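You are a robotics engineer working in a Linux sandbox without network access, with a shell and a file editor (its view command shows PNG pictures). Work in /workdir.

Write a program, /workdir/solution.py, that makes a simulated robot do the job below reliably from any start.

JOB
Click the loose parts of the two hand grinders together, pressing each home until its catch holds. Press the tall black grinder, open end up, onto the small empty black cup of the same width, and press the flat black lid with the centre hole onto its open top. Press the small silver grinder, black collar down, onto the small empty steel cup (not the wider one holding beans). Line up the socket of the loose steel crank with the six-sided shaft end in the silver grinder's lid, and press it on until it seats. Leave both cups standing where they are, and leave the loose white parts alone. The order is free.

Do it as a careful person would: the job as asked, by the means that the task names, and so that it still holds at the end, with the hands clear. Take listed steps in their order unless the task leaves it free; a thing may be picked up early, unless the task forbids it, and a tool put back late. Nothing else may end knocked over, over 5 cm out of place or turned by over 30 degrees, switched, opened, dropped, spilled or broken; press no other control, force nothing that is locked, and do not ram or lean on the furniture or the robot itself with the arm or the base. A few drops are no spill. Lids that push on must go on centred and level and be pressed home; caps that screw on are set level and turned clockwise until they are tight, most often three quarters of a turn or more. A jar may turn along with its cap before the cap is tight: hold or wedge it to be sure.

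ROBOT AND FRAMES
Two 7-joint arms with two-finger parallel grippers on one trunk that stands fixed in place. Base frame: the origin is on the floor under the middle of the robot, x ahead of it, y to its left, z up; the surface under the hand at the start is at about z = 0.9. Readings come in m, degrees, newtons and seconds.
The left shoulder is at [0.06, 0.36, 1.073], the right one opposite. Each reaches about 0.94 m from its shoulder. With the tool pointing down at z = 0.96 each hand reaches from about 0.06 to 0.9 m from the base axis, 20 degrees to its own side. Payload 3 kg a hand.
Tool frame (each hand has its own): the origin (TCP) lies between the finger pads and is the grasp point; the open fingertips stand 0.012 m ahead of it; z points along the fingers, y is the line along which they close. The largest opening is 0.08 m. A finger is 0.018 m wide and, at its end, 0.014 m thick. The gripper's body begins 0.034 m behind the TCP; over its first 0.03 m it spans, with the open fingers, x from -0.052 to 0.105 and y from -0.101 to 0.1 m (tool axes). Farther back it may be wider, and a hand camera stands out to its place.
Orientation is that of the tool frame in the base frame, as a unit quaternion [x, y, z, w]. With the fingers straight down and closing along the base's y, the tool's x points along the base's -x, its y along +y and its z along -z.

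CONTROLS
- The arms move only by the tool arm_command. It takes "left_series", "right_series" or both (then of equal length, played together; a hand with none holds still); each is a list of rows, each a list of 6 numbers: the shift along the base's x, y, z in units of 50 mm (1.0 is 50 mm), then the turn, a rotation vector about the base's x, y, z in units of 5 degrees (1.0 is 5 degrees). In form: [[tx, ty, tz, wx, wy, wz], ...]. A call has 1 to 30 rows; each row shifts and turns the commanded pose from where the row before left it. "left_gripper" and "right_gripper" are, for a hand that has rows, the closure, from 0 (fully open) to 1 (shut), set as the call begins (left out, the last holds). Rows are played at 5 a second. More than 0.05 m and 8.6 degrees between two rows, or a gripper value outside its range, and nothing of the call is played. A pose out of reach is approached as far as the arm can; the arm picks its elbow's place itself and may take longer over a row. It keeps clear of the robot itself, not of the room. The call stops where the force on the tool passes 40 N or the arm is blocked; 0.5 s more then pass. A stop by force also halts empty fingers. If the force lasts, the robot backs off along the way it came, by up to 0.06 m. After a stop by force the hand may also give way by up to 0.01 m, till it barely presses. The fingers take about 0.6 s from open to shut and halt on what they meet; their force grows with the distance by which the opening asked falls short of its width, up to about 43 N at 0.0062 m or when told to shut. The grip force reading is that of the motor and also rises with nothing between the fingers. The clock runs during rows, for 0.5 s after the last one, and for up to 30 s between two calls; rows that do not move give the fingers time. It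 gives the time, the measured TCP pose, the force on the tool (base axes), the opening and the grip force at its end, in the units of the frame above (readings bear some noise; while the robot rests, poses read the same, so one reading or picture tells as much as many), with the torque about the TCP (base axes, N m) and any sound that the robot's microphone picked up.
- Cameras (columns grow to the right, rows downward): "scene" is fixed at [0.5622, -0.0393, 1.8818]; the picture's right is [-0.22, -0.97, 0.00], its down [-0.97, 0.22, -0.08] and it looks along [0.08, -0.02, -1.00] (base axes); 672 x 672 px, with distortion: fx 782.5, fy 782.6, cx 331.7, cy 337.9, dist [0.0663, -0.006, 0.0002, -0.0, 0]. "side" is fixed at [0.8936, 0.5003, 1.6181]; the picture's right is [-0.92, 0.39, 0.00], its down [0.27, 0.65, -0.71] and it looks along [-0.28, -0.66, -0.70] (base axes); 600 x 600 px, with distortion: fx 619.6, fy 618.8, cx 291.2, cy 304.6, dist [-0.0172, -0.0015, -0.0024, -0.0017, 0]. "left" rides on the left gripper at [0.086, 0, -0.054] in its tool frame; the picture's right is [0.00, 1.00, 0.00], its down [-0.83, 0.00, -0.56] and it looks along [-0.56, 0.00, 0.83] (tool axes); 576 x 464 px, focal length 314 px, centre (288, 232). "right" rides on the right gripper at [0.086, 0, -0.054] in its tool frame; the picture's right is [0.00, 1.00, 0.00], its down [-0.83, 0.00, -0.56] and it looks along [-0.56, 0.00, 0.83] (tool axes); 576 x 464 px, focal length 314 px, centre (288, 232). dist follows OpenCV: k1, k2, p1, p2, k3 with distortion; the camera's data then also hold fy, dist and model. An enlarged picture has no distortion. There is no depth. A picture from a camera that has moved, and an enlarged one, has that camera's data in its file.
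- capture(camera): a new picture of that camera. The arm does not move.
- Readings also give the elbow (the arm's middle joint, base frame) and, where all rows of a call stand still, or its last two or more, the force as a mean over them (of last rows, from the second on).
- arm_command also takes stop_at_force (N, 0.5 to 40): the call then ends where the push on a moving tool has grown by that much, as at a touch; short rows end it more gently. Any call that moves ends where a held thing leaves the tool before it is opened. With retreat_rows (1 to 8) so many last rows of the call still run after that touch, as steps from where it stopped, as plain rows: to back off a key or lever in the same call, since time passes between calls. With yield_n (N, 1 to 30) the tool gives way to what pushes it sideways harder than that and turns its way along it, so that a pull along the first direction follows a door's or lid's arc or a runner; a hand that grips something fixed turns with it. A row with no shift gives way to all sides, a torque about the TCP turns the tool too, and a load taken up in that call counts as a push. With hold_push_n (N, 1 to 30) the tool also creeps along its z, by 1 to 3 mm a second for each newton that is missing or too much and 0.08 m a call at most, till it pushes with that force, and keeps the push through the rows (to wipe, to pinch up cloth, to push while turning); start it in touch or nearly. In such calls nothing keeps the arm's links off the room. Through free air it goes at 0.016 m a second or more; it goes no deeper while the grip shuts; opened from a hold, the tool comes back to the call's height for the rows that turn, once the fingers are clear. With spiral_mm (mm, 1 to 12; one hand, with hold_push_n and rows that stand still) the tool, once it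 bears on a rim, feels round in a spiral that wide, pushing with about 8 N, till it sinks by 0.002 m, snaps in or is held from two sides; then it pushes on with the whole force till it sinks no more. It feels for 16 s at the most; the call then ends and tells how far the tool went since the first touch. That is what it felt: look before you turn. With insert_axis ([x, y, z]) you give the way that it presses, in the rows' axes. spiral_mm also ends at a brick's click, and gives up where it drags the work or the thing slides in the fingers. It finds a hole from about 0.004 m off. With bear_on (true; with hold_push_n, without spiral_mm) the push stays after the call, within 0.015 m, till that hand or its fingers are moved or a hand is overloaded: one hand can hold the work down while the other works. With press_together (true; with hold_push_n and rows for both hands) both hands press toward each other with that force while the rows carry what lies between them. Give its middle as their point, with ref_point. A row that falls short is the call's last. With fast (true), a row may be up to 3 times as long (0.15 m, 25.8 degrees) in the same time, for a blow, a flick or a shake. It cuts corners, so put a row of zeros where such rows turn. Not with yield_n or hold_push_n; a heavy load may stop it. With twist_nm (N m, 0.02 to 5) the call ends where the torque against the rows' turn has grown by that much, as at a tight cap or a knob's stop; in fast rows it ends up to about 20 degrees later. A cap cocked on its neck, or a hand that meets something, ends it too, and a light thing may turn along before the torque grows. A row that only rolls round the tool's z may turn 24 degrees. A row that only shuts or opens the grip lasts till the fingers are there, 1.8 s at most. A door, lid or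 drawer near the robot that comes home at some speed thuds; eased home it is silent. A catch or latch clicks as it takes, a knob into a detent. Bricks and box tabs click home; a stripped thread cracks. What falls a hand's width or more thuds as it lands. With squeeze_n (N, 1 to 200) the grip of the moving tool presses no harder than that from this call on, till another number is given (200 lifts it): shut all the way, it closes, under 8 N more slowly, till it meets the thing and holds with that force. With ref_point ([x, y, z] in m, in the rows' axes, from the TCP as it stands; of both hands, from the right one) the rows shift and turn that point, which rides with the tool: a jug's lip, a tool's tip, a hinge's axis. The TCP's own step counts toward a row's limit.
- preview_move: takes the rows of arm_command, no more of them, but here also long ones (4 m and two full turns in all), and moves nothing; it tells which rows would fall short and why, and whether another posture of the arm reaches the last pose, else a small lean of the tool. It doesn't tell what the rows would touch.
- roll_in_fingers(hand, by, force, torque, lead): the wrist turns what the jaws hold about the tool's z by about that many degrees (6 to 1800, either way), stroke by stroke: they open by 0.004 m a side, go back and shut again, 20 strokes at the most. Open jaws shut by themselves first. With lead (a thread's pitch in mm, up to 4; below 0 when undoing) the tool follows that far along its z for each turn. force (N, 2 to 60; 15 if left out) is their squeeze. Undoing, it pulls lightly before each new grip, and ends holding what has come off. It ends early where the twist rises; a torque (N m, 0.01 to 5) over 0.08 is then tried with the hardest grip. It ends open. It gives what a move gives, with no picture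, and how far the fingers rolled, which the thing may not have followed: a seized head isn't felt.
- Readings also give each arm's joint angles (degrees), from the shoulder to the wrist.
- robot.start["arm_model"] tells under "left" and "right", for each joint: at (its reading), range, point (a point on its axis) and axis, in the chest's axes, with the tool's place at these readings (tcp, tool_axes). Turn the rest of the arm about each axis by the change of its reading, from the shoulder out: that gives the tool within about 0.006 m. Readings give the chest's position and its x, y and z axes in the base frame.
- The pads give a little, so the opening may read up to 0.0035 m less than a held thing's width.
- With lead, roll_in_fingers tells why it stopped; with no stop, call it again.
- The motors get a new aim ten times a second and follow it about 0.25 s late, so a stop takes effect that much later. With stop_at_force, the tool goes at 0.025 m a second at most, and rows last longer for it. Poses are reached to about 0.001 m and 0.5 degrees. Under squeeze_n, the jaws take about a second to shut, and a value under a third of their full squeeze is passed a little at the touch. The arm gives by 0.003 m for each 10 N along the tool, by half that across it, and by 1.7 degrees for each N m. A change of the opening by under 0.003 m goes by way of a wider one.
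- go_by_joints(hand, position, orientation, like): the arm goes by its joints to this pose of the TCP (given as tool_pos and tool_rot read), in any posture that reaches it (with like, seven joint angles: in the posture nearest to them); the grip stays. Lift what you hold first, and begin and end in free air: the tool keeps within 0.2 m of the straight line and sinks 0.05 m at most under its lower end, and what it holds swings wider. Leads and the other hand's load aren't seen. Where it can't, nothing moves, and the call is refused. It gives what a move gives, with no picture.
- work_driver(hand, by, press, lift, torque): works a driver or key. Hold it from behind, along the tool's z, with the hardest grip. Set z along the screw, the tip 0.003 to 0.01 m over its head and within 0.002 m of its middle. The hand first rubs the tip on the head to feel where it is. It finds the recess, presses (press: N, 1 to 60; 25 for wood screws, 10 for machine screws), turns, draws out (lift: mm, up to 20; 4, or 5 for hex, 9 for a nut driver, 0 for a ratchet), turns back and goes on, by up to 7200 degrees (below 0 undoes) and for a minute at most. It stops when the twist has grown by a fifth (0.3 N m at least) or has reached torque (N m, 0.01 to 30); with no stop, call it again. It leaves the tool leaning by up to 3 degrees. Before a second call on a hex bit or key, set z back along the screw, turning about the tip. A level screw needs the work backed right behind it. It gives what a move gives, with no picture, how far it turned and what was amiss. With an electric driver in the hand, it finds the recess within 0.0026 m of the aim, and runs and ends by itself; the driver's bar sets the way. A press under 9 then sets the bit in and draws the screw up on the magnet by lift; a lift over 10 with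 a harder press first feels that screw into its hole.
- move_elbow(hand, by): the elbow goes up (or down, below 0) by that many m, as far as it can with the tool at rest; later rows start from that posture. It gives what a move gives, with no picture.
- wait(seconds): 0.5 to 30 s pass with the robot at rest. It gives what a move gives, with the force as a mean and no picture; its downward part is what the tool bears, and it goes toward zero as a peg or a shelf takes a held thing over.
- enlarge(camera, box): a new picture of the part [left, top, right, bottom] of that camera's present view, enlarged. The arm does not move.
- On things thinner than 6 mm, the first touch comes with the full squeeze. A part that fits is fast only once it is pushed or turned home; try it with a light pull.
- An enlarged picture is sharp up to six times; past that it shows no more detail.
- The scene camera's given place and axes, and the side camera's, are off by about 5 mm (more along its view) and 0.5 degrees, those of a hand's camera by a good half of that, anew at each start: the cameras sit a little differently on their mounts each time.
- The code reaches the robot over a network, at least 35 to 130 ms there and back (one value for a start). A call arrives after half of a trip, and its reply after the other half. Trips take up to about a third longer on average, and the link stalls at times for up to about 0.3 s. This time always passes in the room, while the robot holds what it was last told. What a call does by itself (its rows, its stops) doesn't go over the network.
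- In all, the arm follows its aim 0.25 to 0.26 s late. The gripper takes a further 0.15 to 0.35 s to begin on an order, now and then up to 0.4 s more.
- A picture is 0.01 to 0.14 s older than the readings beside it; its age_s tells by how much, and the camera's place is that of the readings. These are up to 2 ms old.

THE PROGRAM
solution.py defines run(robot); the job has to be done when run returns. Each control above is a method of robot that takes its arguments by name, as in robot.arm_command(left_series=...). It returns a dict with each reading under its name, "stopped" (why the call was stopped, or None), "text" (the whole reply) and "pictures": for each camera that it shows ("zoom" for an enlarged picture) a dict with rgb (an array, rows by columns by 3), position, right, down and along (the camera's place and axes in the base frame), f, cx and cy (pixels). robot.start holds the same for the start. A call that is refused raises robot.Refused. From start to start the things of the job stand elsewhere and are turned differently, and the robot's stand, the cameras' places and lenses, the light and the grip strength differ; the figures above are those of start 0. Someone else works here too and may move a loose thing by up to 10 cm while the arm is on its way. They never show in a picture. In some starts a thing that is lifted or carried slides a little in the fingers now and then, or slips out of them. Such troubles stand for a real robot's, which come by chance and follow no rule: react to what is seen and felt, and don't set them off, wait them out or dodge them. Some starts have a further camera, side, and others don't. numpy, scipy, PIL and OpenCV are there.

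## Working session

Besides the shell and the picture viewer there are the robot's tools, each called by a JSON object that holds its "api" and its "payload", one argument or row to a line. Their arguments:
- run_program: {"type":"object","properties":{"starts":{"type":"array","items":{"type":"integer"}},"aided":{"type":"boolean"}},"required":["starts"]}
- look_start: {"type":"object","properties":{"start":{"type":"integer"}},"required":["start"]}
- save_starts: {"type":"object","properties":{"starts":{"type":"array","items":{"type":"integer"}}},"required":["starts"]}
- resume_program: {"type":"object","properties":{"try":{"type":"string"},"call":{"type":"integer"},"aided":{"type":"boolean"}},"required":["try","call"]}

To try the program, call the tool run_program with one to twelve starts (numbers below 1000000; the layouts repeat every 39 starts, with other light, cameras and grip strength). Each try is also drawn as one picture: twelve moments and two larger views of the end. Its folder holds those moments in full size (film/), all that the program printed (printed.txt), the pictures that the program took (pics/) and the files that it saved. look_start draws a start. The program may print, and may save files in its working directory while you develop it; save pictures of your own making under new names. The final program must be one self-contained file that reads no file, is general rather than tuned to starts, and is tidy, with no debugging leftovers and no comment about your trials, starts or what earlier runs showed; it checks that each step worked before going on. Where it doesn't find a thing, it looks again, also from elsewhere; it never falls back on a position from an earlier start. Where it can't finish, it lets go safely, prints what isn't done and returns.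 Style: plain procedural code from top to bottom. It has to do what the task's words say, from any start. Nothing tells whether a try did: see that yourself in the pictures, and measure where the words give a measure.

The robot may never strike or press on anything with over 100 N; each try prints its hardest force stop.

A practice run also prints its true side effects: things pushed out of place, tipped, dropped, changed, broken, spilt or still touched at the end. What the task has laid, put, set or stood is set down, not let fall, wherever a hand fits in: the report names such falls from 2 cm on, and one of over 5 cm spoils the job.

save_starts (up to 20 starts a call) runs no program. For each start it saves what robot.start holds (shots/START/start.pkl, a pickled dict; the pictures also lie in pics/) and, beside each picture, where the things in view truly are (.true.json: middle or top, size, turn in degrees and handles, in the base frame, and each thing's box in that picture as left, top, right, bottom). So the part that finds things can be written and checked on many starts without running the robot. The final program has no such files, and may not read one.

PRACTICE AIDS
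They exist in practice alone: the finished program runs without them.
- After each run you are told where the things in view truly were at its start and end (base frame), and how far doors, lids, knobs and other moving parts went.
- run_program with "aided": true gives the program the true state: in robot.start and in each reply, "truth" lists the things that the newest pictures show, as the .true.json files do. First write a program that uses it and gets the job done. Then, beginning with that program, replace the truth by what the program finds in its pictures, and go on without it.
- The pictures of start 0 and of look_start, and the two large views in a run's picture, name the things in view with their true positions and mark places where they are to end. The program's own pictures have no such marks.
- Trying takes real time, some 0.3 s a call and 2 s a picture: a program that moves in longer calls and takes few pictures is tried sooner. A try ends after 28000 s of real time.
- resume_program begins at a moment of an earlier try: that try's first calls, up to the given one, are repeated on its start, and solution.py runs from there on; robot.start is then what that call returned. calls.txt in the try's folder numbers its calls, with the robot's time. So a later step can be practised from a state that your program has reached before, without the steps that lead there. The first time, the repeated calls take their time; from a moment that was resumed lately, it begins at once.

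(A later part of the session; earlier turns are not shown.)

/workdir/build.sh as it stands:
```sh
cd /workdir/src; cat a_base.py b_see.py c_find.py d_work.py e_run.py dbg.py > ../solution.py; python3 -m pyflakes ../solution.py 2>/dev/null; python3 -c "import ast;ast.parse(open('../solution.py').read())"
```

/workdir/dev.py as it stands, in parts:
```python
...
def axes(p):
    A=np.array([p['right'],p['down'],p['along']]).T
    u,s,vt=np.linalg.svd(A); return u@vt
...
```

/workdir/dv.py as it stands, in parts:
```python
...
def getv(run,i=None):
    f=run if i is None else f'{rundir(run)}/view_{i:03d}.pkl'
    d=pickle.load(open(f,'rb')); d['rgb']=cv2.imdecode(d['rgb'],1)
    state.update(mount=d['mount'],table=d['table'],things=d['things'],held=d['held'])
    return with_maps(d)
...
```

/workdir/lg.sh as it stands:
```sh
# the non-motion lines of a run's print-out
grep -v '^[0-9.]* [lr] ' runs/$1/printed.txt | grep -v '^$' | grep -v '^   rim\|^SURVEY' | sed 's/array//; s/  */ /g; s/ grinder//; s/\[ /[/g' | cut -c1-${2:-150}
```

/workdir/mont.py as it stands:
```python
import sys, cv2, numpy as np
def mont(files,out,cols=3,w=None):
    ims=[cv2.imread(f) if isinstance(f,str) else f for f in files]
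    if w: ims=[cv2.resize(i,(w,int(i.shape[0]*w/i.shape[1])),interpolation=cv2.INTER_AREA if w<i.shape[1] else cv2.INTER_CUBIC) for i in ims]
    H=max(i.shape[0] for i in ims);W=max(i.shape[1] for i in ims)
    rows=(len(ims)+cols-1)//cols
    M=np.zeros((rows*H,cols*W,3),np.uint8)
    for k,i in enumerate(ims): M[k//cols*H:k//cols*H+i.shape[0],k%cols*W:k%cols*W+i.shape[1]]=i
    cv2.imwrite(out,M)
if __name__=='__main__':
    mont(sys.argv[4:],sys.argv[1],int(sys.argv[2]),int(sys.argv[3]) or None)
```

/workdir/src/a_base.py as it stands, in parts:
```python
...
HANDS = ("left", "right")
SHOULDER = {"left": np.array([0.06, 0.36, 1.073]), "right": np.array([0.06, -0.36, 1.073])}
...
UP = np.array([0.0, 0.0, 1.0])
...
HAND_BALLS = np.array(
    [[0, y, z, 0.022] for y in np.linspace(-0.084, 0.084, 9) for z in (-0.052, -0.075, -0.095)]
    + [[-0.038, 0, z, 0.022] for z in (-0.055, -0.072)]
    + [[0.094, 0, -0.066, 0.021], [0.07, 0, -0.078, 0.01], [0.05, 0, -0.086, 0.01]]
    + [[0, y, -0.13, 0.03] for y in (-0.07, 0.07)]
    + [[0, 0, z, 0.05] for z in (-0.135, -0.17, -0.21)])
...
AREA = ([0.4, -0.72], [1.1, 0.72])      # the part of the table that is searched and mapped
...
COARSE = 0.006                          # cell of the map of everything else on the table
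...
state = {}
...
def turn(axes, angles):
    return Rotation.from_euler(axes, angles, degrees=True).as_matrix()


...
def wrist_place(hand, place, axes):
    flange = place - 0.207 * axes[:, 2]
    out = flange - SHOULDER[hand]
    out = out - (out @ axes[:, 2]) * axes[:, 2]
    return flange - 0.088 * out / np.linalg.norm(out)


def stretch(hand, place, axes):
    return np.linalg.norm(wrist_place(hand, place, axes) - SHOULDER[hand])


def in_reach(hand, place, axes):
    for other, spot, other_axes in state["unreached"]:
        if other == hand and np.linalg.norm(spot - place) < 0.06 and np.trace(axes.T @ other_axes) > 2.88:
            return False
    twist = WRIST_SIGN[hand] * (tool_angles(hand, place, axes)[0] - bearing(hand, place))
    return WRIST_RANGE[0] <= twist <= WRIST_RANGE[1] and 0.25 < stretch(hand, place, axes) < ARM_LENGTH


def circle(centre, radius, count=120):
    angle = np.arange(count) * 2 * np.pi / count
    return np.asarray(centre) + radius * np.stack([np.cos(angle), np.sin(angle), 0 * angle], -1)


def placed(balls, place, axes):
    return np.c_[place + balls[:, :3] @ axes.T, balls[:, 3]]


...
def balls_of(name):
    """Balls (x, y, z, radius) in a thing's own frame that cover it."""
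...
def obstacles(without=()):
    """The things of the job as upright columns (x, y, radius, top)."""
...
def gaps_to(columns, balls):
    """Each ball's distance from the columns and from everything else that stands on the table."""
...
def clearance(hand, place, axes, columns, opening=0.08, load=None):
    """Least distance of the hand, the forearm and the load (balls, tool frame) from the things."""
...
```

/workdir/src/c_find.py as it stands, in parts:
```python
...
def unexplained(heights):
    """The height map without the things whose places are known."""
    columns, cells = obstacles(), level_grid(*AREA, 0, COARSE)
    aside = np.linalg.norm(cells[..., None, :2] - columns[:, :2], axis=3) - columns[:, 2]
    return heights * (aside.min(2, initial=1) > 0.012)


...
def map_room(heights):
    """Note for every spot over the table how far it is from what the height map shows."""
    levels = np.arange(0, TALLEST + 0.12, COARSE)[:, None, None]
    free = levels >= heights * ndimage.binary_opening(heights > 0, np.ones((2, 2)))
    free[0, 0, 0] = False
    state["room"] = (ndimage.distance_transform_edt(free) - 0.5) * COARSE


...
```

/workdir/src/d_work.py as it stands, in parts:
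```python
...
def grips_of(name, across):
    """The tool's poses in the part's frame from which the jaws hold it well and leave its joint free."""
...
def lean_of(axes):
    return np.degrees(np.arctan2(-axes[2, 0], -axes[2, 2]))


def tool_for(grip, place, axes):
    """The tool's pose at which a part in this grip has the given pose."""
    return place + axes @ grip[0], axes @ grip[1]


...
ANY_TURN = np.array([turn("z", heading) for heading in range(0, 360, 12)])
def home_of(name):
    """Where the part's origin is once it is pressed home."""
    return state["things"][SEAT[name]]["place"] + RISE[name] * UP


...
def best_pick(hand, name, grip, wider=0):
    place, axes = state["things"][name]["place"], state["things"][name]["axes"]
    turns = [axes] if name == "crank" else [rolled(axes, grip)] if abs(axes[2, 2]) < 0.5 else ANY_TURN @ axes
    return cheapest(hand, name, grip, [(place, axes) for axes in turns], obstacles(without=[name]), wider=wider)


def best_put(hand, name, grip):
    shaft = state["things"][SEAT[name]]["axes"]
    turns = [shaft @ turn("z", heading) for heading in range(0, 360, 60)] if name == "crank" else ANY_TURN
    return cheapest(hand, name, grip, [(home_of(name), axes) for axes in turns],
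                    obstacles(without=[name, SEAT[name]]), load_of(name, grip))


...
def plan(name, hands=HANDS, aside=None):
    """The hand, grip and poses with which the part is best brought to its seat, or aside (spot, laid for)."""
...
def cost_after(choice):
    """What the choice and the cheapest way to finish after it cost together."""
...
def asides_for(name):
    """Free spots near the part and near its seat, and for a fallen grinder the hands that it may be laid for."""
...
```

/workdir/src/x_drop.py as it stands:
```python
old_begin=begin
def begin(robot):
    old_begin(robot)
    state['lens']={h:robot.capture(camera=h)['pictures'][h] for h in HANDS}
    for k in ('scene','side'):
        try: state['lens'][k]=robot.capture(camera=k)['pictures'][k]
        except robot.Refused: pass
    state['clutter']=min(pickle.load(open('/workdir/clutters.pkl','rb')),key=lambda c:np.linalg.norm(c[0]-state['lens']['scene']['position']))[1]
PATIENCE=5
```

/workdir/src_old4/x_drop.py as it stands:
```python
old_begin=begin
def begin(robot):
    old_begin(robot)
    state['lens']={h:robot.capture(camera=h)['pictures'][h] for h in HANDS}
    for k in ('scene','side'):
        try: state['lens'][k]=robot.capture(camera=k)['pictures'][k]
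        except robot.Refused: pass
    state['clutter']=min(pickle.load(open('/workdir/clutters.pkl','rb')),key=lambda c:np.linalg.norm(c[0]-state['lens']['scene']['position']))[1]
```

```bash
cd /workdir; cat > t2.py <<'EOF'
from dv import *
d=getv('030_start0',93); state.update(d['rest']); map_room(d['rest']['heights']*COARSE); state['random']=np.random.default_rng(0)
state['things']['black grinder']={'place':np.array([.77543,-.18269,.92339]),'axes':turn('z',-98.8)@turn('y',90)}
map_room(unexplained(d['rest']['heights']*COARSE))
print(state['loose'],{k:v['place'] for k,v in state['things'].items()})
name='black grinder'
for a in asides_for(name):
    c=plan(name,aside=a)
    print(a, c and (c['hand'],round(c['cost']),round(cost_after(c))))
for h in HANDS:
    for g in grips_of(name,False): print(h,round(lean_of(g[1])),best_put(h,name,g)[0])
state['loose']={'lid'}; state['things'][name]={'place':home_of(name),'axes':np.eye(3)}
for h in HANDS:
    for g in grips_of('lid',False): print(h,round(lean_of(g[1])),best_pick(h,'lid',g)[0],best_put(h,'lid',g)[0])
EOF
python3 t2.py
```

```text
{'lid', 'black grinder'} {'black cup': array([0.686, 0.136, 0.952]), 'lid': array([0.79 , 0.242, 0.913]), 'steel cup': array([ 0.7234, -0.0328,  0.9522]), 'crank': array([ 0.7226, -0.0325,  1.04  ]), 'silver grinder': array([ 0.723, -0.033,  1.036]), 'black grinder': array([ 0.7754, -0.1827,  0.9234])}
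(array([ 0.64, -0.04]), None) None
(array([ 0.64, -0.04]), 'left') ('right', 59, 1086)
(array([ 0.64, -0.04]), 'right') None
(array([0.66, 0.04]), None) None
(array([0.66, 0.04]), 'left') ('right', 6, 1035)
(array([0.66, 0.04]), 'right') ('right', 6, 1035)
(array([ 0.72, -0.18]), None) None
(array([ 0.72, -0.18]), 'left') ('right', 5, 1036)
(array([ 0.72, -0.18]), 'right') ('right', 7, 1038)
(array([ 0.76, -0.18]), None) None
(array([ 0.76, -0.18]), 'left') ('right', 7, 1039)
(array([ 0.76, -0.18]), 'right') ('right', 7, 1039)
(array([ 0.78, -0.26]), None) None
(array([ 0.78, -0.26]), 'left') ('right', 7, 1039)
(array([ 0.78, -0.26]), 'right') ('right', 6, 1036)
(array([ 0.78, -0.24]), None) None
(array([ 0.78, -0.24]), 'left') ('right', 7, 1039)
(array([ 0.78, -0.24]), 'right') ('right', 7, 1037)
left 50 0.6618978314011241
left 55 0.8427721804795008
left 60 0.5516201227169929
left 65 0.23649291290846364
left 70 0.9114727759238221
right 50 0.9744067592231311
right 55 0.49660749033631146
right 60 0.6274413630982018
right 65 2.199802226544724
right 70 1.5021199807474295
left -45 inf 2.940048047201288
left -40 inf 3.798816412717705
left -35 inf 3.336055099302779
left -30 inf 3.031697696514294
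left -25 inf 2.6723174482634047
left -20 inf 2.529057297661085
left -15 inf 2.920944565862781
left -10 inf 1.3821323939121861
left -5 inf 0.9580942460315653
left 0 inf 1.778741427807636
left 5 inf 1.007329255926639
left 10 inf 1.0481109259124721
left 15 inf 0.8561511401617441
right -45 inf 5.186009549637227
right -40 inf 5.432367409331832
right -35 inf 4.884601138248398
right -30 inf 6.154335387427727
right -25 inf 6.709426875800903
right -20 inf 11.381589282643448
right -15 inf 17.15392254497607
right -10 inf inf
right -5 inf inf
right 0 inf inf
right 5 inf inf
right 10 inf inf
right 15 inf 12.359812086898454
```

```bash
cd /workdir; cat > t2.py <<'EOF'
from dv import *
ims=[]
for vid in (41,77,93):
    d=getv('030_start0',vid); H=d['rest']['heights']*COARSE
    im=cv2.applyColorMap((np.clip(H/0.2,0,1)*255).astype(np.uint8),cv2.COLORMAP_JET); im[H==0]=255
    im=cv2.resize(im,None,fx=3,fy=3,interpolation=0)
    for n,t in d['things'].items():
        for b in placed(balls_of(n),t['place'],t['axes']): cv2.circle(im,((b[:2]-AREA[0])/COARSE*3).astype(int).tolist(),int(b[3]/COARSE*3),(0,0,0),1)
    ims.append(im[::-1])
mont(ims,'t.png',3)
state.update(d['rest']); map_room(H); state['random']=np.random.default_rng(0)
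for h in HANDS:
  g=grips_of('lid',False)[9]
  for ax in ANY_TURN[::3]:
    p,a=tool_for(g,state['things']['lid']['place'],ax); print(h,in_reach(h,p,a),in_reach(h,p+0.045*UP,a),round(stretch(h,p,a),3),round(clearance(h,p,a,obstacles(['lid']),0.066),3))
print(state['unreached'])
EOF
python3 t2.py
```

```text
left True True 0.654 -0.058
left True True 0.654 -0.058
left True True 0.654 -0.058
left False False 0.654 -0.058
left False False 0.654 -0.058
left True True 0.654 -0.058
left True True 0.654 -0.058
left True True 0.654 -0.058
left True True 0.654 -0.058
left True True 0.654 -0.058
right False False 0.86 0.019
right False False 0.86 0.019
right False False 0.86 0.013
right False False 0.86 -0.023
right False False 0.86 -0.008
right False False 0.86 0.006
right False False 0.86 -0.024
right False False 0.86 0.013
right False False 0.86 -0.023
right False False 0.86 -0.008
[('right', array([ 0.7016, -0.045 ,  1.0026]), array([[ 0.6347,  0.4407,  0.6347],
       [ 0.3116, -0.8976,  0.3116],
       [ 0.7071,  0.    , -0.7071]])), ('left', array([ 0.7272, -0.2524,  1.025 ]), array([[-0.5795,  0.7431,  0.3346],
       [ 0.6436,  0.6691, -0.3716],
       [-0.5   ,  0.    , -0.866 ]]))]
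```

View /workdir/t.png

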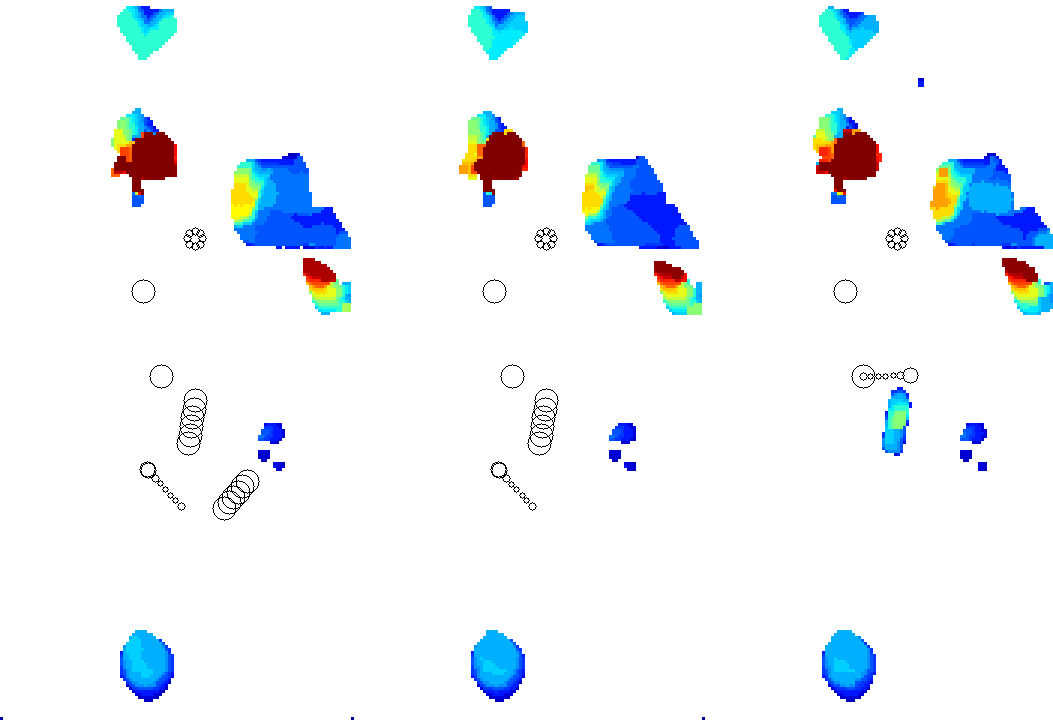

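```bash
cd /workdir; cat > t2.py <<'EOF'
from dv import *
d=getv('030_start0',93); H=d['rest']['heights']*COARSE
state.update(d['rest']); map_room(H); state['random']=np.random.default_rng(0)
print(H[int((0.30+.72)/COARSE):int((0.5+.72)/COARSE):2,int(.2/COARSE):int(.38/COARSE):2].round(2))
def parts(hand,place,axes,columns,opening=0.066):
    wrist = wrist_place(hand, place, axes)
    back = SHOULDER[hand] + 0.25 * UP - wrist
    bulge = 0.075 * np.cross(place - 0.207 * axes[:, 2] - wrist, axes[:, 2]) / 0.088
    f=np.array([[*(wrist + aside + back * along / np.linalg.norm(back)), 0.07] for along in (0, 0.07, 0.14, 0.21) for aside in (0, bulge)])
    hb=placed(HAND_BALLS, place, axes)
    return (hb[:,2]-hb[:,3]).min()-state['table'],gaps_to(columns,hb).min(),gaps_to(columns,f).min()
for h in HANDS:
  for g in grips_of('lid',False)[::2]:
    out=[]
    for k,ax in enumerate(ANY_TURN):
        p,a=tool_for(g,state['things']['lid']['place'],ax)
        if in_reach(h,p,a) and in_reach(h,p+0.045*UP,a): out.append((clearance(h,p,a,obstacles(['lid']),0.066),k*12,np.round(parts(h,p,a,obstacles(['lid'])),3).tolist()))
    print(h,round(lean_of(g[1])),[o[1:] for o in sorted(out)[::-1][:3]])
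EOF
python3 t2.py; grep -n -i 'forearm\|bulge' -r notes* 2>/dev/null | head
```

```text
[[0.   0.   0.   0.   0.   0.   0.   0.   0.   0.   0.   0.   0.   0.   0.  ]
 [0.   0.   0.   0.   0.   0.04 0.04 0.04 0.   0.   0.   0.   0.   0.   0.  ]
 [0.   0.   0.   0.   0.   0.04 0.05 0.04 0.   0.   0.   0.   0.   0.   0.  ]
 [0.   0.   0.   0.   0.   0.   0.26 0.26 0.   0.   0.   0.   0.   0.   0.  ]
 [0.   0.   0.   0.   0.   0.   0.26 0.   0.   0.   0.   0.   0.   0.   0.  ]
 [0.   0.   0.   0.   0.   0.   0.26 0.19 0.2  0.2  0.2  0.   0.   0.   0.  ]
 [0.   0.   0.   0.19 0.17 0.26 0.26 0.21 0.23 0.24 0.25 0.25 0.2  0.   0.  ]
 [0.   0.   0.   0.26 0.26 0.26 0.26 0.23 0.25 0.26 0.26 0.26 0.26 0.   0.  ]
 [0.   0.   0.   0.17 0.17 0.26 0.26 0.26 0.26 0.26 0.26 0.26 0.26 0.17 0.  ]
 [0.   0.   0.   0.17 0.17 0.16 0.26 0.26 0.26 0.26 0.26 0.26 0.26 0.17 0.  ]
 [0.   0.   0.13 0.17 0.17 0.14 0.26 0.26 0.26 0.26 0.26 0.26 0.26 0.   0.  ]
 [0.   0.   0.13 0.13 0.13 0.14 0.26 0.26 0.26 0.26 0.25 0.26 0.26 0.   0.  ]
 [0.   0.   0.1  0.12 0.11 0.1  0.06 0.21 0.21 0.23 0.25 0.25 0.   0.   0.  ]
 [0.   0.   0.   0.11 0.1  0.08 0.07 0.19 0.19 0.14 0.   0.   0.   0.   0.  ]
 [0.   0.   0.   0.1  0.1  0.08 0.07 0.06 0.04 0.02 0.   0.   0.   0.   0.  ]
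 [0.   0.   0.   0.1  0.1  0.08 0.07 0.05 0.03 0.   0.   0.   0.   0.   0.  ]
 [0.   0.   0.   0.   0.   0.07 0.07 0.   0.   0.   0.   0.   0.   0.   0.  ]]
left -45 [(264, [0.009, 0.014, 0.049]), (252, [0.009, 0.024, 0.04]), (240, [0.009, 0.016, 0.034])]
left -35 [(252, [0.021, 0.035, 0.038]), (240, [0.021, 0.029, 0.034]), (264, [0.021, 0.019, 0.042])]
left -25 [(264, [0.032, 0.013, 0.007]), (252, [0.032, 0.024, 0.006]), (240, [0.032, 0.014, 0.004])]
left -15 [(252, [0.04, 0.019, -0.024]), (240, [0.04, 0.004, -0.024]), (264, [0.04, 0.008, -0.026])]
left -5 [(228, [0.048, -0.017, -0.046]), (240, [0.048, -0.001, -0.047]), (216, [0.048, -0.024, -0.047])]
left 5 [(48, [0.048, 0.011, -0.046]), (60, [0.048, 0.018, -0.047]), (36, [0.048, 0.014, -0.047])]
left 15 [(72, [0.038, 0.021, -0.024]), (60, [0.038, 0.009, -0.024]), (84, [0.038, 0.008, -0.026])]
right -45 []
right -35 []
right -25 []
right -15 []
right -5 []
right 5 []
right 15 []
```

```bash
cd /workdir; sh build.sh; cat src/x_drop.py >> solution.py
```

```text
(no output)
```

{"api": "resume_program", "payload": {
  "try": "020_start0",
  "call": 78
}}

```text
start 0: the program ran to its end; ended at 1070 s after 339 calls; force stops 0; side effects: grinder crank was dropped, not set down; tall grinder lid was dropped, not set down; picture: runs/031_start0/film.png
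truly, at the start (base frame, m): tall grinder catch cup middle [0.684, 0.136, 0.926], turned -163.0 degrees; tall coffee grinder middle [0.81, -0.04, 0.973], turned 90.0 degrees; small grinder catch cup middle [0.723, -0.033, 0.926], turned 100.0 degrees; small grinder hex drive middle [0.79, -0.3, 0.998], turned 90.0 degrees; plunger middle [0.699, 0.405, 1.023], turned 110.0 degrees; coffee press middle [0.69, 0.43, 0.986], turned 110.0 degrees; tall grinder lid middle [0.77, 0.23, 0.906], turned 90.0 degrees; small grinder lid middle [0.79, -0.3, 1.0], turned 90.0 degrees; small grinder crank handle middle [0.66, -0.181, 0.902], turned 90.0 degrees; small grinder crank knob middle [0.66, -0.13, 0.923], turned to -0.0 degrees (shut 0.0, open 360.0); small coffee grinder middle [0.79, -0.3, 0.961], turned 90.0 degrees; tall grinder shaft middle [0.81, -0.04, 0.957], turned to -0.0 degrees (shut 0.0, open 360.0); tall grinder ring burr middle [0.81, -0.04, 0.918], turned 90.0 degrees; kitchen scale middle [0.99, 0.31, 0.909], turned 90.0 degrees
truly, at the end (base frame, m): tall grinder catch cup middle [0.683, 0.136, 0.926], turned -164.0 degrees; tall coffee grinder middle [0.683, 0.136, 1.002], turned 40.0 degrees; small grinder catch cup middle [0.72, -0.029, 0.926], turned 97.0 degrees; small grinder hex drive middle [0.72, -0.029, 1.027], turned -158.0 degrees; plunger middle [0.699, 0.405, 1.023], turned 110.0 degrees; tall grinder lid middle [0.683, 0.136, 1.054], turned 18.0 degrees; coffee press middle [0.69, 0.43, 0.986], turned 110.0 degrees
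truly, parts that move: small grinder crank knob turns from 0 (shut) to 360 (open) degrees: -0 at the start, -14.4 to 79.4 on the way, 78.7 at the end; tall grinder shaft turns from 0 (shut) to 360 (open) degrees: -0 at the start, -0 to -0 on the way, 0 at the end; small grinder shaft turns from 0 (shut) to 360 (open) degrees: -0 at the start, -0 to -0 on the way, -0 at the end; small grinder burr spring slides from 0 (shut) to 2 (open) mm: 2.5 at the start, 2.5 to 2.5 on the way, 2.5 at the end
```

```bash
cd /workdir; cat > ls.sh <<'EOF'
# a short form of a run's print-out
grep '^ERR\|^PLAN\|^DONE\|^END\|^SLID\|^not done\|^FEEL\|Error' runs/$1/printed.txt | sed 's/array//; s/ grinder//g; s/^FEEL.*/f/; s/  */ /g' | cut -c1-${2:-90} | tr '\n' '|' | sed 's/f|/f/g; s/|PLAN/\nPLAN/g'; echo
EOF
sh ls.sh 031_start0
```

```text
ERR the crank has been turned over and has to be found again
PLAN black right -75 9 3386 (([0.66, 0.04]), 'left')
PLAN silver right 105 20 1158 (([ 0.72, -0.32]), 'left')
PLAN lid left -30 40 177 (([ 0.66, -0.1 ]), None)|SLID
PLAN black right 60 30 90 None|fDONE black
PLAN lid left 15 9 59 None|ffDONE lid
PLAN silver right 65 39 50 None|fDONE silver
PLAN crank right 10 11 11 None|ffDONE crank|END set() 1 4 |
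```

```bash
cd /workdir; sh build.sh; df -h /workdir | tail -1; du -sh runs
```

```text
/dev/vda        252G  3.5G   78G   5% /
2.0G	runs
```

{"api": "run_program", "payload": {
  "starts": [1,2,4,5,9,10]
}}

```text
start 1: the program ran to its end; ended at 1806 s after 736 calls; force stops 0; side effects: none; picture: runs/032_start1/film.png
truly, at the start (base frame, m): tall grinder catch cup middle [0.67, 0.304, 0.926], turned -69.0 degrees; tall coffee grinder middle [0.81, 0.01, 0.973], turned 90.0 degrees; small grinder catch cup middle [0.698, -0.343, 0.926], turned 19.0 degrees; small grinder hex drive middle [0.79, -0.25, 0.998], turned 90.0 degrees; small grinder lid middle [0.79, -0.25, 1.0], turned 90.0 degrees; small grinder crank handle middle [0.66, -0.131, 0.902], turned 90.0 degrees; small coffee grinder middle [0.79, -0.25, 0.961], turned 90.0 degrees; small grinder crank knob middle [0.66, -0.08, 0.923], turned to -0.0 degrees (shut 0.0, open 360.0); plunger middle [0.699, 0.455, 1.023], turned 110.0 degrees; tall grinder shaft middle [0.81, 0.01, 0.957], turned to -0.0 degrees (shut 0.0, open 360.0); tall grinder lid middle [0.77, 0.28, 0.906], turned 90.0 degrees; tall grinder ring burr middle [0.81, 0.01, 0.918], turned 90.0 degrees; tall grinder cone burr middle [0.81, 0.01, 0.918], turned 90.0 degrees; coffee press middle [0.69, 0.48, 0.986], turned 110.0 degrees; glass succulent planter middle [0.69, -0.56, 0.942], turned 90.0 degrees
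truly, at the end (base frame, m): tall grinder catch cup middle [0.671, 0.304, 0.926], turned -69.0 degrees; tall coffee grinder middle [0.671, 0.304, 1.002], turned -8.0 degrees; small grinder catch cup middle [0.697, -0.343, 0.926], turned 19.0 degrees; small grinder hex drive middle [0.698, -0.343, 1.027], turned 78.0 degrees; tall grinder lid middle [0.671, 0.304, 1.055], turned 52.0 degrees; small grinder lid middle [0.698, -0.343, 1.03], turned 78.0 degrees; plunger middle [0.699, 0.455, 1.023], turned 110.0 degrees; tall grinder shaft middle [0.671, 0.304, 0.987], turned to -0.0 degrees (shut 0.0, open 360.0); small grinder crank handle middle [0.732, -0.377, 1.037], turned -45.0 degrees; small coffee grinder middle [0.697, -0.343, 0.99], turned 78.0 degrees; small grinder crank knob middle [0.765, -0.409, 1.067], turned to 0.0 degrees (shut 0.0, open 360.0); coffee press middle [0.69, 0.48, 0.986], turned 110.0 degrees
truly, parts that move: small grinder crank knob turns from 0 (shut) to 360 (open) degrees: -0 at the start, -0 to -0 on the way, 0 at the end; tall grinder shaft turns from 0 (shut) to 360 (open) degrees: -0 at the start, -0 to -0 on the way, -0 at the end; kitchen scale tare button slides from 0 (shut) to 2 (open) mm: -0 at the start, -0 to -0 on the way, -0 at the end

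start 2: the program ran to its end; ended at 775 s after 318 calls; force stops 0; side effects: none; picture: runs/032_start2/film.png
truly, at the start (base frame, m): tall grinder catch cup middle [0.894, 0.157, 0.926], turned -88.0 degrees; tall coffee grinder middle [0.76, 0.06, 0.973], turned 90.0 degrees; small grinder catch cup middle [0.881, -0.245, 0.926], turned -164.0 degrees; small grinder hex drive middle [0.74, -0.2, 0.998], turned 90.0 degrees; small grinder lid middle [0.74, -0.2, 1.0], turned 90.0 degrees; tall grinder shaft middle [0.76, 0.06, 0.957], turned to -0.0 degrees (shut 0.0, open 360.0); small grinder crank knob middle [0.61, -0.03, 0.923], turned to -0.0 degrees (shut 0.0, open 360.0); small coffee grinder middle [0.74, -0.2, 0.961], turned 90.0 degrees; plunger middle [0.649, 0.505, 1.023], turned 110.0 degrees; small grinder crank handle middle [0.61, -0.081, 0.902], turned 90.0 degrees; tall grinder lid middle [0.72, 0.33, 0.906], turned 90.0 degrees; glass succulent planter middle [0.64, -0.51, 0.942], turned 90.0 degrees
truly, at the end (base frame, m): tall grinder catch cup middle [0.893, 0.157, 0.926], turned -88.0 degrees; tall coffee grinder middle [0.893, 0.157, 1.002], turned 102.0 degrees; small grinder catch cup middle [0.881, -0.245, 0.926], turned -165.0 degrees; small grinder hex drive middle [0.881, -0.245, 1.027], turned 90.0 degrees; plunger middle [0.649, 0.505, 1.023], turned 110.0 degrees; coffee press middle [0.64, 0.53, 0.986], turned 110.0 degrees; glass succulent planter middle [0.64, -0.51, 0.942], turned 90.0 degrees
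truly, parts that move: tall grinder shaft turns from 0 (shut) to 360 (open) degrees: -0 at the start, -0 to -0 on the way, 0 at the end; small grinder crank knob turns from 0 (shut) to 360 (open) degrees: -0 at the start, -0 to 0.2 on the way, -0 at the end; kitchen scale tare button slides from 0 (shut) to 2 (open) mm: -0 at the start, -0 to -0 on the way, -0 at the end; small grinder shaft turns from 0 (shut) to 360 (open) degrees: -0 at the start, -0 to -0 on the way, -0 at the end; tall grinder burr spring slides from 0 (shut) to 2 (open) mm: 0 at the start, 0 to 0 on the way, 0 at the end

start 4: the program ran to its end; ended at 575 s after 271 calls; force stops 0; side effects: none; picture: runs/032_start4/film.png
truly, at the start (base frame, m): tall grinder catch cup middle [0.758, 0.186, 0.926], turned 44.0 degrees; tall coffee grinder middle [0.76, 0.01, 0.973], turned 90.0 degrees; small grinder catch cup middle [0.891, -0.283, 0.926], turned -32.0 degrees; small grinder hex drive middle [0.74, -0.25, 0.998], turned 90.0 degrees; small grinder lid middle [0.74, -0.25, 1.0], turned 90.0 degrees; small coffee grinder middle [0.74, -0.25, 0.961], turned 90.0 degrees; small grinder crank knob middle [0.61, -0.08, 0.923], turned to -0.0 degrees (shut 0.0, open 360.0); small grinder crank handle middle [0.61, -0.131, 0.902], turned 90.0 degrees; glass succulent planter middle [0.64, -0.56, 0.942], turned 90.0 degrees; tall grinder shaft middle [0.76, 0.01, 0.957], turned to -0.0 degrees (shut 0.0, open 360.0); plunger middle [0.649, 0.455, 1.023], turned 110.0 degrees; tall grinder ring burr middle [0.76, 0.01, 0.918], turned 90.0 degrees; tall grinder cone burr middle [0.76, 0.01, 0.918], turned 90.0 degrees; tall grinder lid middle [0.72, 0.28, 0.906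], turned 90.0 degrees
truly, at the end (base frame, m): tall grinder catch cup middle [0.757, 0.186, 0.926], turned 45.0 degrees; tall coffee grinder middle [0.757, 0.186, 1.002], turned 97.0 degrees; small grinder catch cup middle [0.89, -0.282, 0.926], turned -32.0 degrees; small grinder hex drive middle [0.891, -0.282, 1.027], turned 78.0 degrees; plunger middle [0.649, 0.455, 1.023], turned 110.0 degrees; coffee press middle [0.64, 0.48, 0.986], turned 110.0 degrees
truly, parts that move: small grinder crank knob turns from 0 (shut) to 360 (open) degrees: -0 at the start, -0 to 0.1 on the way, 0.1 at the end; tall grinder shaft turns from 0 (shut) to 360 (open) degrees: -0 at the start, -0 to -0 on the way, 0 at the end; kitchen scale tare button slides from 0 (shut) to 2 (open) mm: -0 at the start, -0 to -0 on the way, -0 at the end; small grinder shaft turns from 0 (shut) to 360 (open) degrees: -0 at the start, -0 to -0 on the way, 0 at the end

start 5: the program ran to its end; ended at 690 s after 323 calls; force stops 0; side effects: none; picture: runs/032_start5/film.png
truly, at the start (base frame, m): tall grinder catch cup middle [0.805, 0.278, 0.926], turned -154.0 degrees; tall coffee grinder middle [0.76, 0.06, 0.973], turned 90.0 degrees; small grinder catch cup middle [0.81, -0.278, 0.926], turned 0.0 degrees; small grinder lid middle [0.74, -0.2, 1.0], turned 90.0 degrees; small coffee grinder middle [0.74, -0.2, 0.961], turned 90.0 degrees; plunger middle [0.649, 0.505, 1.023], turned 110.0 degrees; glass succulent planter middle [0.64, -0.51, 0.942], turned 90.0 degrees; small grinder crank handle middle [0.61, -0.081, 0.902], turned 90.0 degrees; tall grinder lid middle [0.72, 0.33, 0.906], turned 90.0 degrees; small grinder crank knob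 middle [0.61, -0.03, 0.923], turned to -0.0 degrees (shut 0.0, open 360.0); coffee press middle [0.64, 0.53, 0.986], turned 110.0 degrees; tall grinder ring burr middle [0.76, 0.06, 0.918], turned 90.0 degrees; tall grinder cone burr middle [0.76, 0.06, 0.918], turned 90.0 degrees; small grinder click washer middle [0.875, -0.092, 0.902], turned 105.0 degrees
truly, at the end (base frame, m): tall grinder catch cup middle [0.805, 0.277, 0.926], turned -154.0 degrees; tall coffee grinder middle [0.805, 0.277, 1.002], turned 162.0 degrees; small grinder catch cup middle [0.81, -0.278, 0.926], turned 0.0 degrees; plunger middle [0.649, 0.505, 1.023], turned 110.0 degrees; coffee press middle [0.64, 0.53, 0.986], turned 110.0 degrees; glass succulent planter middle [0.64, -0.51, 0.942], turned 90.0 degrees
truly, parts that move: small grinder crank knob turns from 0 (shut) to 360 (open) degrees: -0 at the start, -0 to 0.2 on the way, 0.2 at the end; tall grinder shaft turns from 0 (shut) to 360 (open) degrees: -0 at the start, -0 to -0 on the way, -0 at the end; tall grinder burr spring slides from 0 (shut) to 2 (open) mm: 0 at the start, 0 to 0 on the way, 0 at the end

start 9: the program ran to its end; ended at 446 s after 205 calls; force stops 0; side effects: none; picture: runs/032_start9/film.png
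truly, at the start (base frame, m): tall grinder catch cup middle [0.735, 0.065, 0.926], turned 114.0 degrees; tall coffee grinder middle [0.76, -0.04, 0.973], turned 90.0 degrees; small grinder catch cup middle [0.684, -0.055, 0.926], turned -141.0 degrees; small grinder hex drive middle [0.74, -0.3, 0.998], turned 90.0 degrees; small grinder lid middle [0.74, -0.3, 1.0], turned 90.0 degrees; small coffee grinder middle [0.74, -0.3, 0.961], turned 90.0 degrees; plunger middle [0.649, 0.405, 1.023], turned 110.0 degrees; small grinder crank handle middle [0.61, -0.181, 0.902], turned 90.0 degrees; small grinder crank knob middle [0.61, -0.13, 0.923], turned to -0.0 degrees (shut 0.0, open 360.0); tall grinder lid middle [0.72, 0.23, 0.906], turned 90.0 degrees; coffee press middle [0.64, 0.43, 0.986], turned 110.0 degrees; glass succulent planter middle [0.64, -0.61, 0.942], turned 90.0 degrees; tall grinder shaft middle [0.76, -0.04, 0.957], turned to -0.0 degrees (shut 0.0, open 360.0); small grinder click washer middle [0.875, -0.192, 0.902], turned 105.0 degrees
truly, at the end (base frame, m): tall grinder catch cup middle [0.735, 0.065, 0.926], turned 114.0 degrees; tall coffee grinder middle [0.735, 0.065, 1.002], turned 102.0 degrees; small grinder catch cup middle [0.684, -0.055, 0.926], turned -141.0 degrees; small grinder hex drive middle [0.683, -0.055, 1.027], turned 114.0 degrees; plunger middle [0.649, 0.405, 1.023], turned 110.0 degrees; coffee press middle [0.64, 0.43, 0.986], turned 110.0 degrees
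truly, parts that move: small grinder crank knob turns from 0 (shut) to 360 (open) degrees: -0 at the start, -0.2 to -0 on the way, -0.2 at the end; tall grinder shaft turns from 0 (shut) to 360 (open) degrees: -0 at the start, -0 to -0 on the way, 0 at the end; small grinder shaft turns from 0 (shut) to 360 (open) degrees: -0 at the start, -0 to -0 on the way, -0 at the end

start 10: the program ran to its end; ended at 444 s after 217 calls; force stops 0; side effects: none; picture: runs/032_start10/film.png
truly, at the start (base frame, m): tall grinder catch cup middle [0.687, 0.12, 0.926], turned -19.0 degrees; tall coffee grinder middle [0.81, 0.01, 0.973], turned 90.0 degrees; small grinder catch cup middle [0.706, -0.3, 0.926], turned -77.0 degrees; small grinder hex drive middle [0.79, -0.25, 0.998], turned 90.0 degrees; plunger middle [0.699, 0.455, 1.023], turned 110.0 degrees; tall grinder lid middle [0.77, 0.28, 0.906], turned 90.0 degrees; coffee press middle [0.69, 0.48, 0.986], turned 110.0 degrees; tall grinder shaft middle [0.81, 0.01, 0.957], turned to -0.0 degrees (shut 0.0, open 360.0); small grinder crank handle middle [0.66, -0.131, 0.902], turned 90.0 degrees; tall grinder ring burr middle [0.81, 0.01, 0.918], turned 90.0 degrees; small grinder crank knob middle [0.66, -0.08, 0.923], turned to -0.0 degrees (shut 0.0, open 360.0); tall grinder cone burr middle [0.81, 0.01, 0.918], turned 90.0 degrees; small grinder lid middle [0.79, -0.25, 1.0], turned 90.0 degrees; small coffee grinder middle [0.79, -0.25, 0.961], turned 90.0 degrees
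truly, at the end (base frame, m): tall grinder catch cup middle [0.687, 0.12, 0.926], turned -19.0 degrees; tall coffee grinder middle [0.687, 0.12, 1.002], turned 90.0 degrees; small grinder catch cup middle [0.707, -0.3, 0.926], turned -77.0 degrees; small grinder hex drive middle [0.707, -0.3, 1.027], turned 78.0 degrees; plunger middle [0.699, 0.455, 1.023], turned 110.0 degrees; small grinder lid middle [0.707, -0.3, 1.03], turned 78.0 degrees; small coffee grinder middle [0.707, -0.3, 0.99], turned 78.0 degrees; small grinder crank handle middle [0.752, -0.283, 1.037], turned 20.0 degrees; tall grinder lid middle [0.687, 0.12, 1.055], turned 102.0 degrees; coffee press middle [0.69, 0.48, 0.986], turned 110.0 degrees
truly, parts that move: tall grinder shaft turns from 0 (shut) to 360 (open) degrees: -0 at the start, -0 to -0 on the way, -0 at the end; small grinder crank knob turns from 0 (shut) to 360 (open) degrees: -0 at the start, -0 to 0.1 on the way, 0.1 at the end; tall grinder burr spring slides from 0 (shut) to 2 (open) mm: 0 at the start, 0 to 0 on the way, 0 at the end
```

```bash
cd /workdir; for r in runs/032_*; do echo == $r; sh ls.sh $(basename $r); done
```

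```text
== runs/032_start1
PLAN black left 30 13 62 None|ERR the black cannot be brought to its seat in this grip
PLAN black left -90 1 131 (([0.72, 0.12]), 'right')
PLAN black left 55 30 81 None|ERR the black slipped out of the fingers
PLAN black left 55 31 84 None|ERR the black slipped out of the fingers
PLAN silver right 5 3 86 None|fffffDONE silver
PLAN black left 55 32 84 None|SLID|ERR the black cannot be brought to its seat in this grip
PLAN black left 60 32 87 None|SLID|ERR the black cannot be brought to its seat in this grip
PLAN black left 60 29 83 None|SLID|fffffSLID|ffDONE black
PLAN lid left -35 45 52 None|ERR the lid slipped out of the fingers
PLAN lid left 15 12 17 None|SLID|fffffSLID|ffDONE lid
PLAN crank right -5 5 5 None|fffDONE crank|END set() 6 4 |
== runs/032_start10
PLAN black left 30 12 53 None|fffffDONE black
PLAN lid left -25 34 41 None|fDONE lid
PLAN silver right 5 2 7 None|ffDONE silver
PLAN crank right -5 4 4 None|SLID|fDONE crank|END set() 0 4 |
== runs/032_start2
PLAN black left 35 20 84 None|fDONE black
PLAN lid left -30 33 63 None|ERR the lid slipped out of the fingers
PLAN lid left -30 32 62 None|fDONE lid
PLAN silver right 30 14 31 None|fDONE silver
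PLAN crank right 35 17 17 None|SLID|SLID|SLID|SLID|ERR the crank cannot be brought to its seat in this grip
PLAN crank right 35 16 16 None|fDONE crank|END set() 2 4 |
== runs/032_start4
PLAN lid left -25 63 155 (([0.64, 0.22]), None)|SLID
PLAN silver right 30 14 42 None|SLID|fDONE silver
PLAN black left 15 7 29 None|SLID|fDONE black
PLAN lid left 10 5 22 None|SLID|fDONE lid
PLAN crank right 35 17 17 None|ffffDONE crank|END set() 0 4 |
== runs/032_start5
PLAN silver right 10 4 1042 None|ffDONE silver
PLAN black left 20 10 1038 None|fDONE black
PLAN crank right 15 8 1028 None|SLID|fDONE crank|ERR no loose part can be reached
PLAN lid left -35 34 34 None|ERR the lid slipped out of the fingers
PLAN lid left -30 21 21 None|SLID|SLID|SLID|fSLID|fSLID|fffDONE lid|END set() 2 4 |
== runs/032_start9
PLAN black right 25 10 27 None|fDONE black
PLAN lid left -20 14 17 None|fDONE lid
PLAN silver right 0 0 3 None|fDONE silver
PLAN crank right 0 3 3 None|fDONE crank|END set() 0 4 |
```

```bash
cd /workdir; cp -r src src_old5; sh lg.sh 032_start1 120 | grep -v 'found\|^PRESS' | head -72
```

```text
 cal right steel cup [698.3 -342.68 951.93 23.46 -0.73 0.83 -0.23 -4.21 0.79 2.29] 0.337
 lying crank 18 [660.32 -178.56 914.84] (np.float64(89.9), [-0.2, 0.0, 1.0]) 0.65 [0.64 0.64 0.63 0.34 0.34 0.31 0.28]
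PLAN black left 30 13 62 None
 cal left black cup [669.92 304.37 951.63 23.6 -3.21 0.06 2.64 -0.94 1.47 -1.74] 0.249
 top black cup [669.88 304.28 952.02 23.52] 0.065
 top black [809.81 10.27 1022.48 23.53] 0.084
 again black 31 [0.49 -0.46 0. ] 0.0 0.65 0.45
 grip black 32 tip [0.36 -0.3 0.09] turn [-0.1 0.1 -0.1] 0.61 0.49 []
 grip black 33 tip [15.7 0.11 -32.41] turn [-0.1 -7.1 -0.1] 0.27 0.01 []
 grip black 34 tip [44.6 -0.23 -14.22] turn [0. -25.7 0. ] 0.27 0.03 []
ERR the black cannot be brought to its seat in this grip
 lying black 45 [596.09 217.28 922.94] (np.float64(143.7), [-1.0, 0.0, 0.0]) 0.66 [0.62 0.62 0.32 0.32 0.3 0.26 0.25]
 lying crank 47 [660.28 -178.16 914.74] (np.float64(89.9), [-0.2, 0.0, 1.0]) 0.63 [0.62 0.61 0.6 0.31 0.31 0.3 0.28]
PLAN black left -90 1 131 (([0.72, 0.12]), 'right')
 lying black 49 [595.8 216.87 922.94] (np.float64(144.1), [-1.0, 0.0, 0.0]) 0.63 [0.63 0.62 0.62]
 again black 51 [0.51 -0.17 0. ] 0.2 0.71 0.64
PLAN black left 55 30 81 None
 top black cup [672.27 305. 952.47 23.42] 0.1
 lying black 54 [662.48 135.48 922.99] (np.float64(173.7), [1.0, -0.0, 0.0]) 0.61 [0.6 0.59 0.59]
 again black 56 [-0.04 0.19 0. ] 0.1 0.65 0.6
 grip black 57 tip [0.85 -0.66 -1.42] turn [-0.2 -0.1 0. ] 0.34 0.18 []
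ERR the black slipped out of the fingers
 lying black 68 [640.86 138.32 923.3 ] (np.float64(173.8), [-1.0, 0.0, 0.0]) 0.62 [0.62 0.61 0.3 0.3 0.23 0.22 0.2 ]
 lying crank 70 [659.91 -178.3 915.85] (np.float64(90.0), [-0.2, 0.0, 1.0]) 0.65 [0.62 0.61 0.61 0.36 0.35 0.34 0.3 ]
PLAN black left 55 31 84 None
 top black cup [672.05 304.91 952.23 23.49] 0.118
 lying black 74 [640.7 138.58 923.2 ] (np.float64(173.7), [-1.0, 0.0, 0.0]) 0.61 [0.61 0.6 0.21]
 again black 76 [-0.32 0.04 0. ] 0.1 0.63 0.58
 grip black 77 tip [0.36 -0.46 0.04] turn [-0.1 -0.4 -0. ] 0.42 0.28 []
ERR the black slipped out of the fingers
 lying black 88 [637.85 141.01 923.04] (np.float64(173.4), [-1.0, 0.0, 0.0]) 0.63 [0.59 0.59 0.31 0.31 0.24 0.23 0.2 ]
 lying crank 90 [660.08 -178.28 915.87] (np.float64(89.9), [-0.2, 0.0, 1.0]) 0.67 [0.64 0.64 0.63 0.35 0.35 0.31 0.29]
PLAN silver right 5 3 86 None
 top steel cup [698.38 -342.89 951.73 23.46] 0.139
 top silver [790.07 -249.87 1006.7 23.25] 0.098
 again silver 96 [0.13 0.22 0. ] 0.0 0.67 0.53
 grip silver 97 tip [-0.41 -0.55 0.81] turn [-0.2 -0.3 -0.1] 0.56 0.36 []
 grip silver 98 tip [0.07 -0.02 -0.46] turn [-0.2 0.5 -0. ] 0.63 0.56 []
 again steel cup 99 [-0.88 0.1 0. ] 0.0 0.43 0.23
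FEEL silver [-0. -0. 0.] [-0. 0.1 15.5]
FEEL silver [0.1 -0.3 0. ] [0.8 -1.1 15.6]
FEEL silver [-0. -0.2 0. ] [0.6 -0.5 15.5]
FEEL silver [-0.4 -0.1 0. ] [-0.3 -1. 15.6]
FEEL silver [-0.3 0.2 0. ] [-0.2 0.8 -0.1]
LEFT silver [-0.3 0.4 -0.2]
DONE silver
PLAN black left 55 32 84 None
 top black cup [672.04 304.85 952.59 23.48] 0.047
 lying black 102 [637.86 141.06 922.92] (np.float64(173.4), [-1.0, 0.0, 0.0]) 0.63 [0.63 0.62 0.2 ]
 again black 104 [-0.16 0.53 0. ] 0.0 0.66 0.49
 grip black 105 tip [1.26 -0.82 -0.85] turn [-0.2 -0. -0.2] 0.29 0.15 []
 grip black 106 tip [-0.62 0.18 1.09] turn [0.1 -0.7 0. ] 0.34 0.25 []
 grip black 107 tip [-0.65 0.26 0.93] turn [0.1 -0.3 0. ] 0.36 0.29 []
SLID
ERR the black cannot be brought to its seat in this grip
 lying black 118 [661.43 126.38 922.95] (np.float64(-168.3), [-1.0, 0.0, 0.0]) 0.67 [0.56 0.56 0.27 0.27 0.22 0.19 0.14]
 lying crank 120 [659.75 -178.11 915.95] (np.float64(89.8), [-0.2, 0.0, 1.0]) 0.68 [0.65 0.65 0.64 0.31 0.3 0.3 0.28]
PLAN black left 60 32 87 None
 top black cup [671.89 304.92 951.85 23.56] 0.066
 lying black 124 [661.31 126.49 922.95] (np.float64(-168.5), [-1.0, 0.0, 0.0]) 0.6 [0.6 0.59 0.59]
 again black 126 [-0.18 0.09 0. ] 0.1 0.71 0.62
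 grip black 127 tip [0.8 -0.83 -1.01] turn [-0.3 -0. -0. ] 0.3 0.14 []
 grip black 128 tip [2.29 0.06 -2.19] turn [-0. 2.6 0. ] 0.29 0.27 []
 grip black 129 tip [-0.31 0.35 0.74] turn [0.2 -0.3 -0. ] 0.36 0.28 []
SLID
ERR the black cannot be brought to its seat in this grip
 lying black 140 [665.85 112.48 923.23] (np.float64(-148.6), [-1.0, 0.0, 0.0]) 0.64 [0.61 0.6 0.6 0.31 0.31 0.3 0.15]
 lying crank 142 [660.23 -178.37 915.1 ] (np.float64(89.8), [-0.2, 0.0, 1.0]) 0.73 [0.72 0.71 0.7 0.37 0.36 0.35 0.34]
PLAN black left 60 29 83 None
 top black cup [672.16 304.78 951.71 23.54] 0.103
 lying black 146 [666.11 112.63 923.32] (np.float64(-148.8), [-1.0, 0.0, 0.0]) 0.59 [0.59 0.58 0.58]
 again black 148 [-0.46 0.06 0. ] 0.1 0.68 0.49
```

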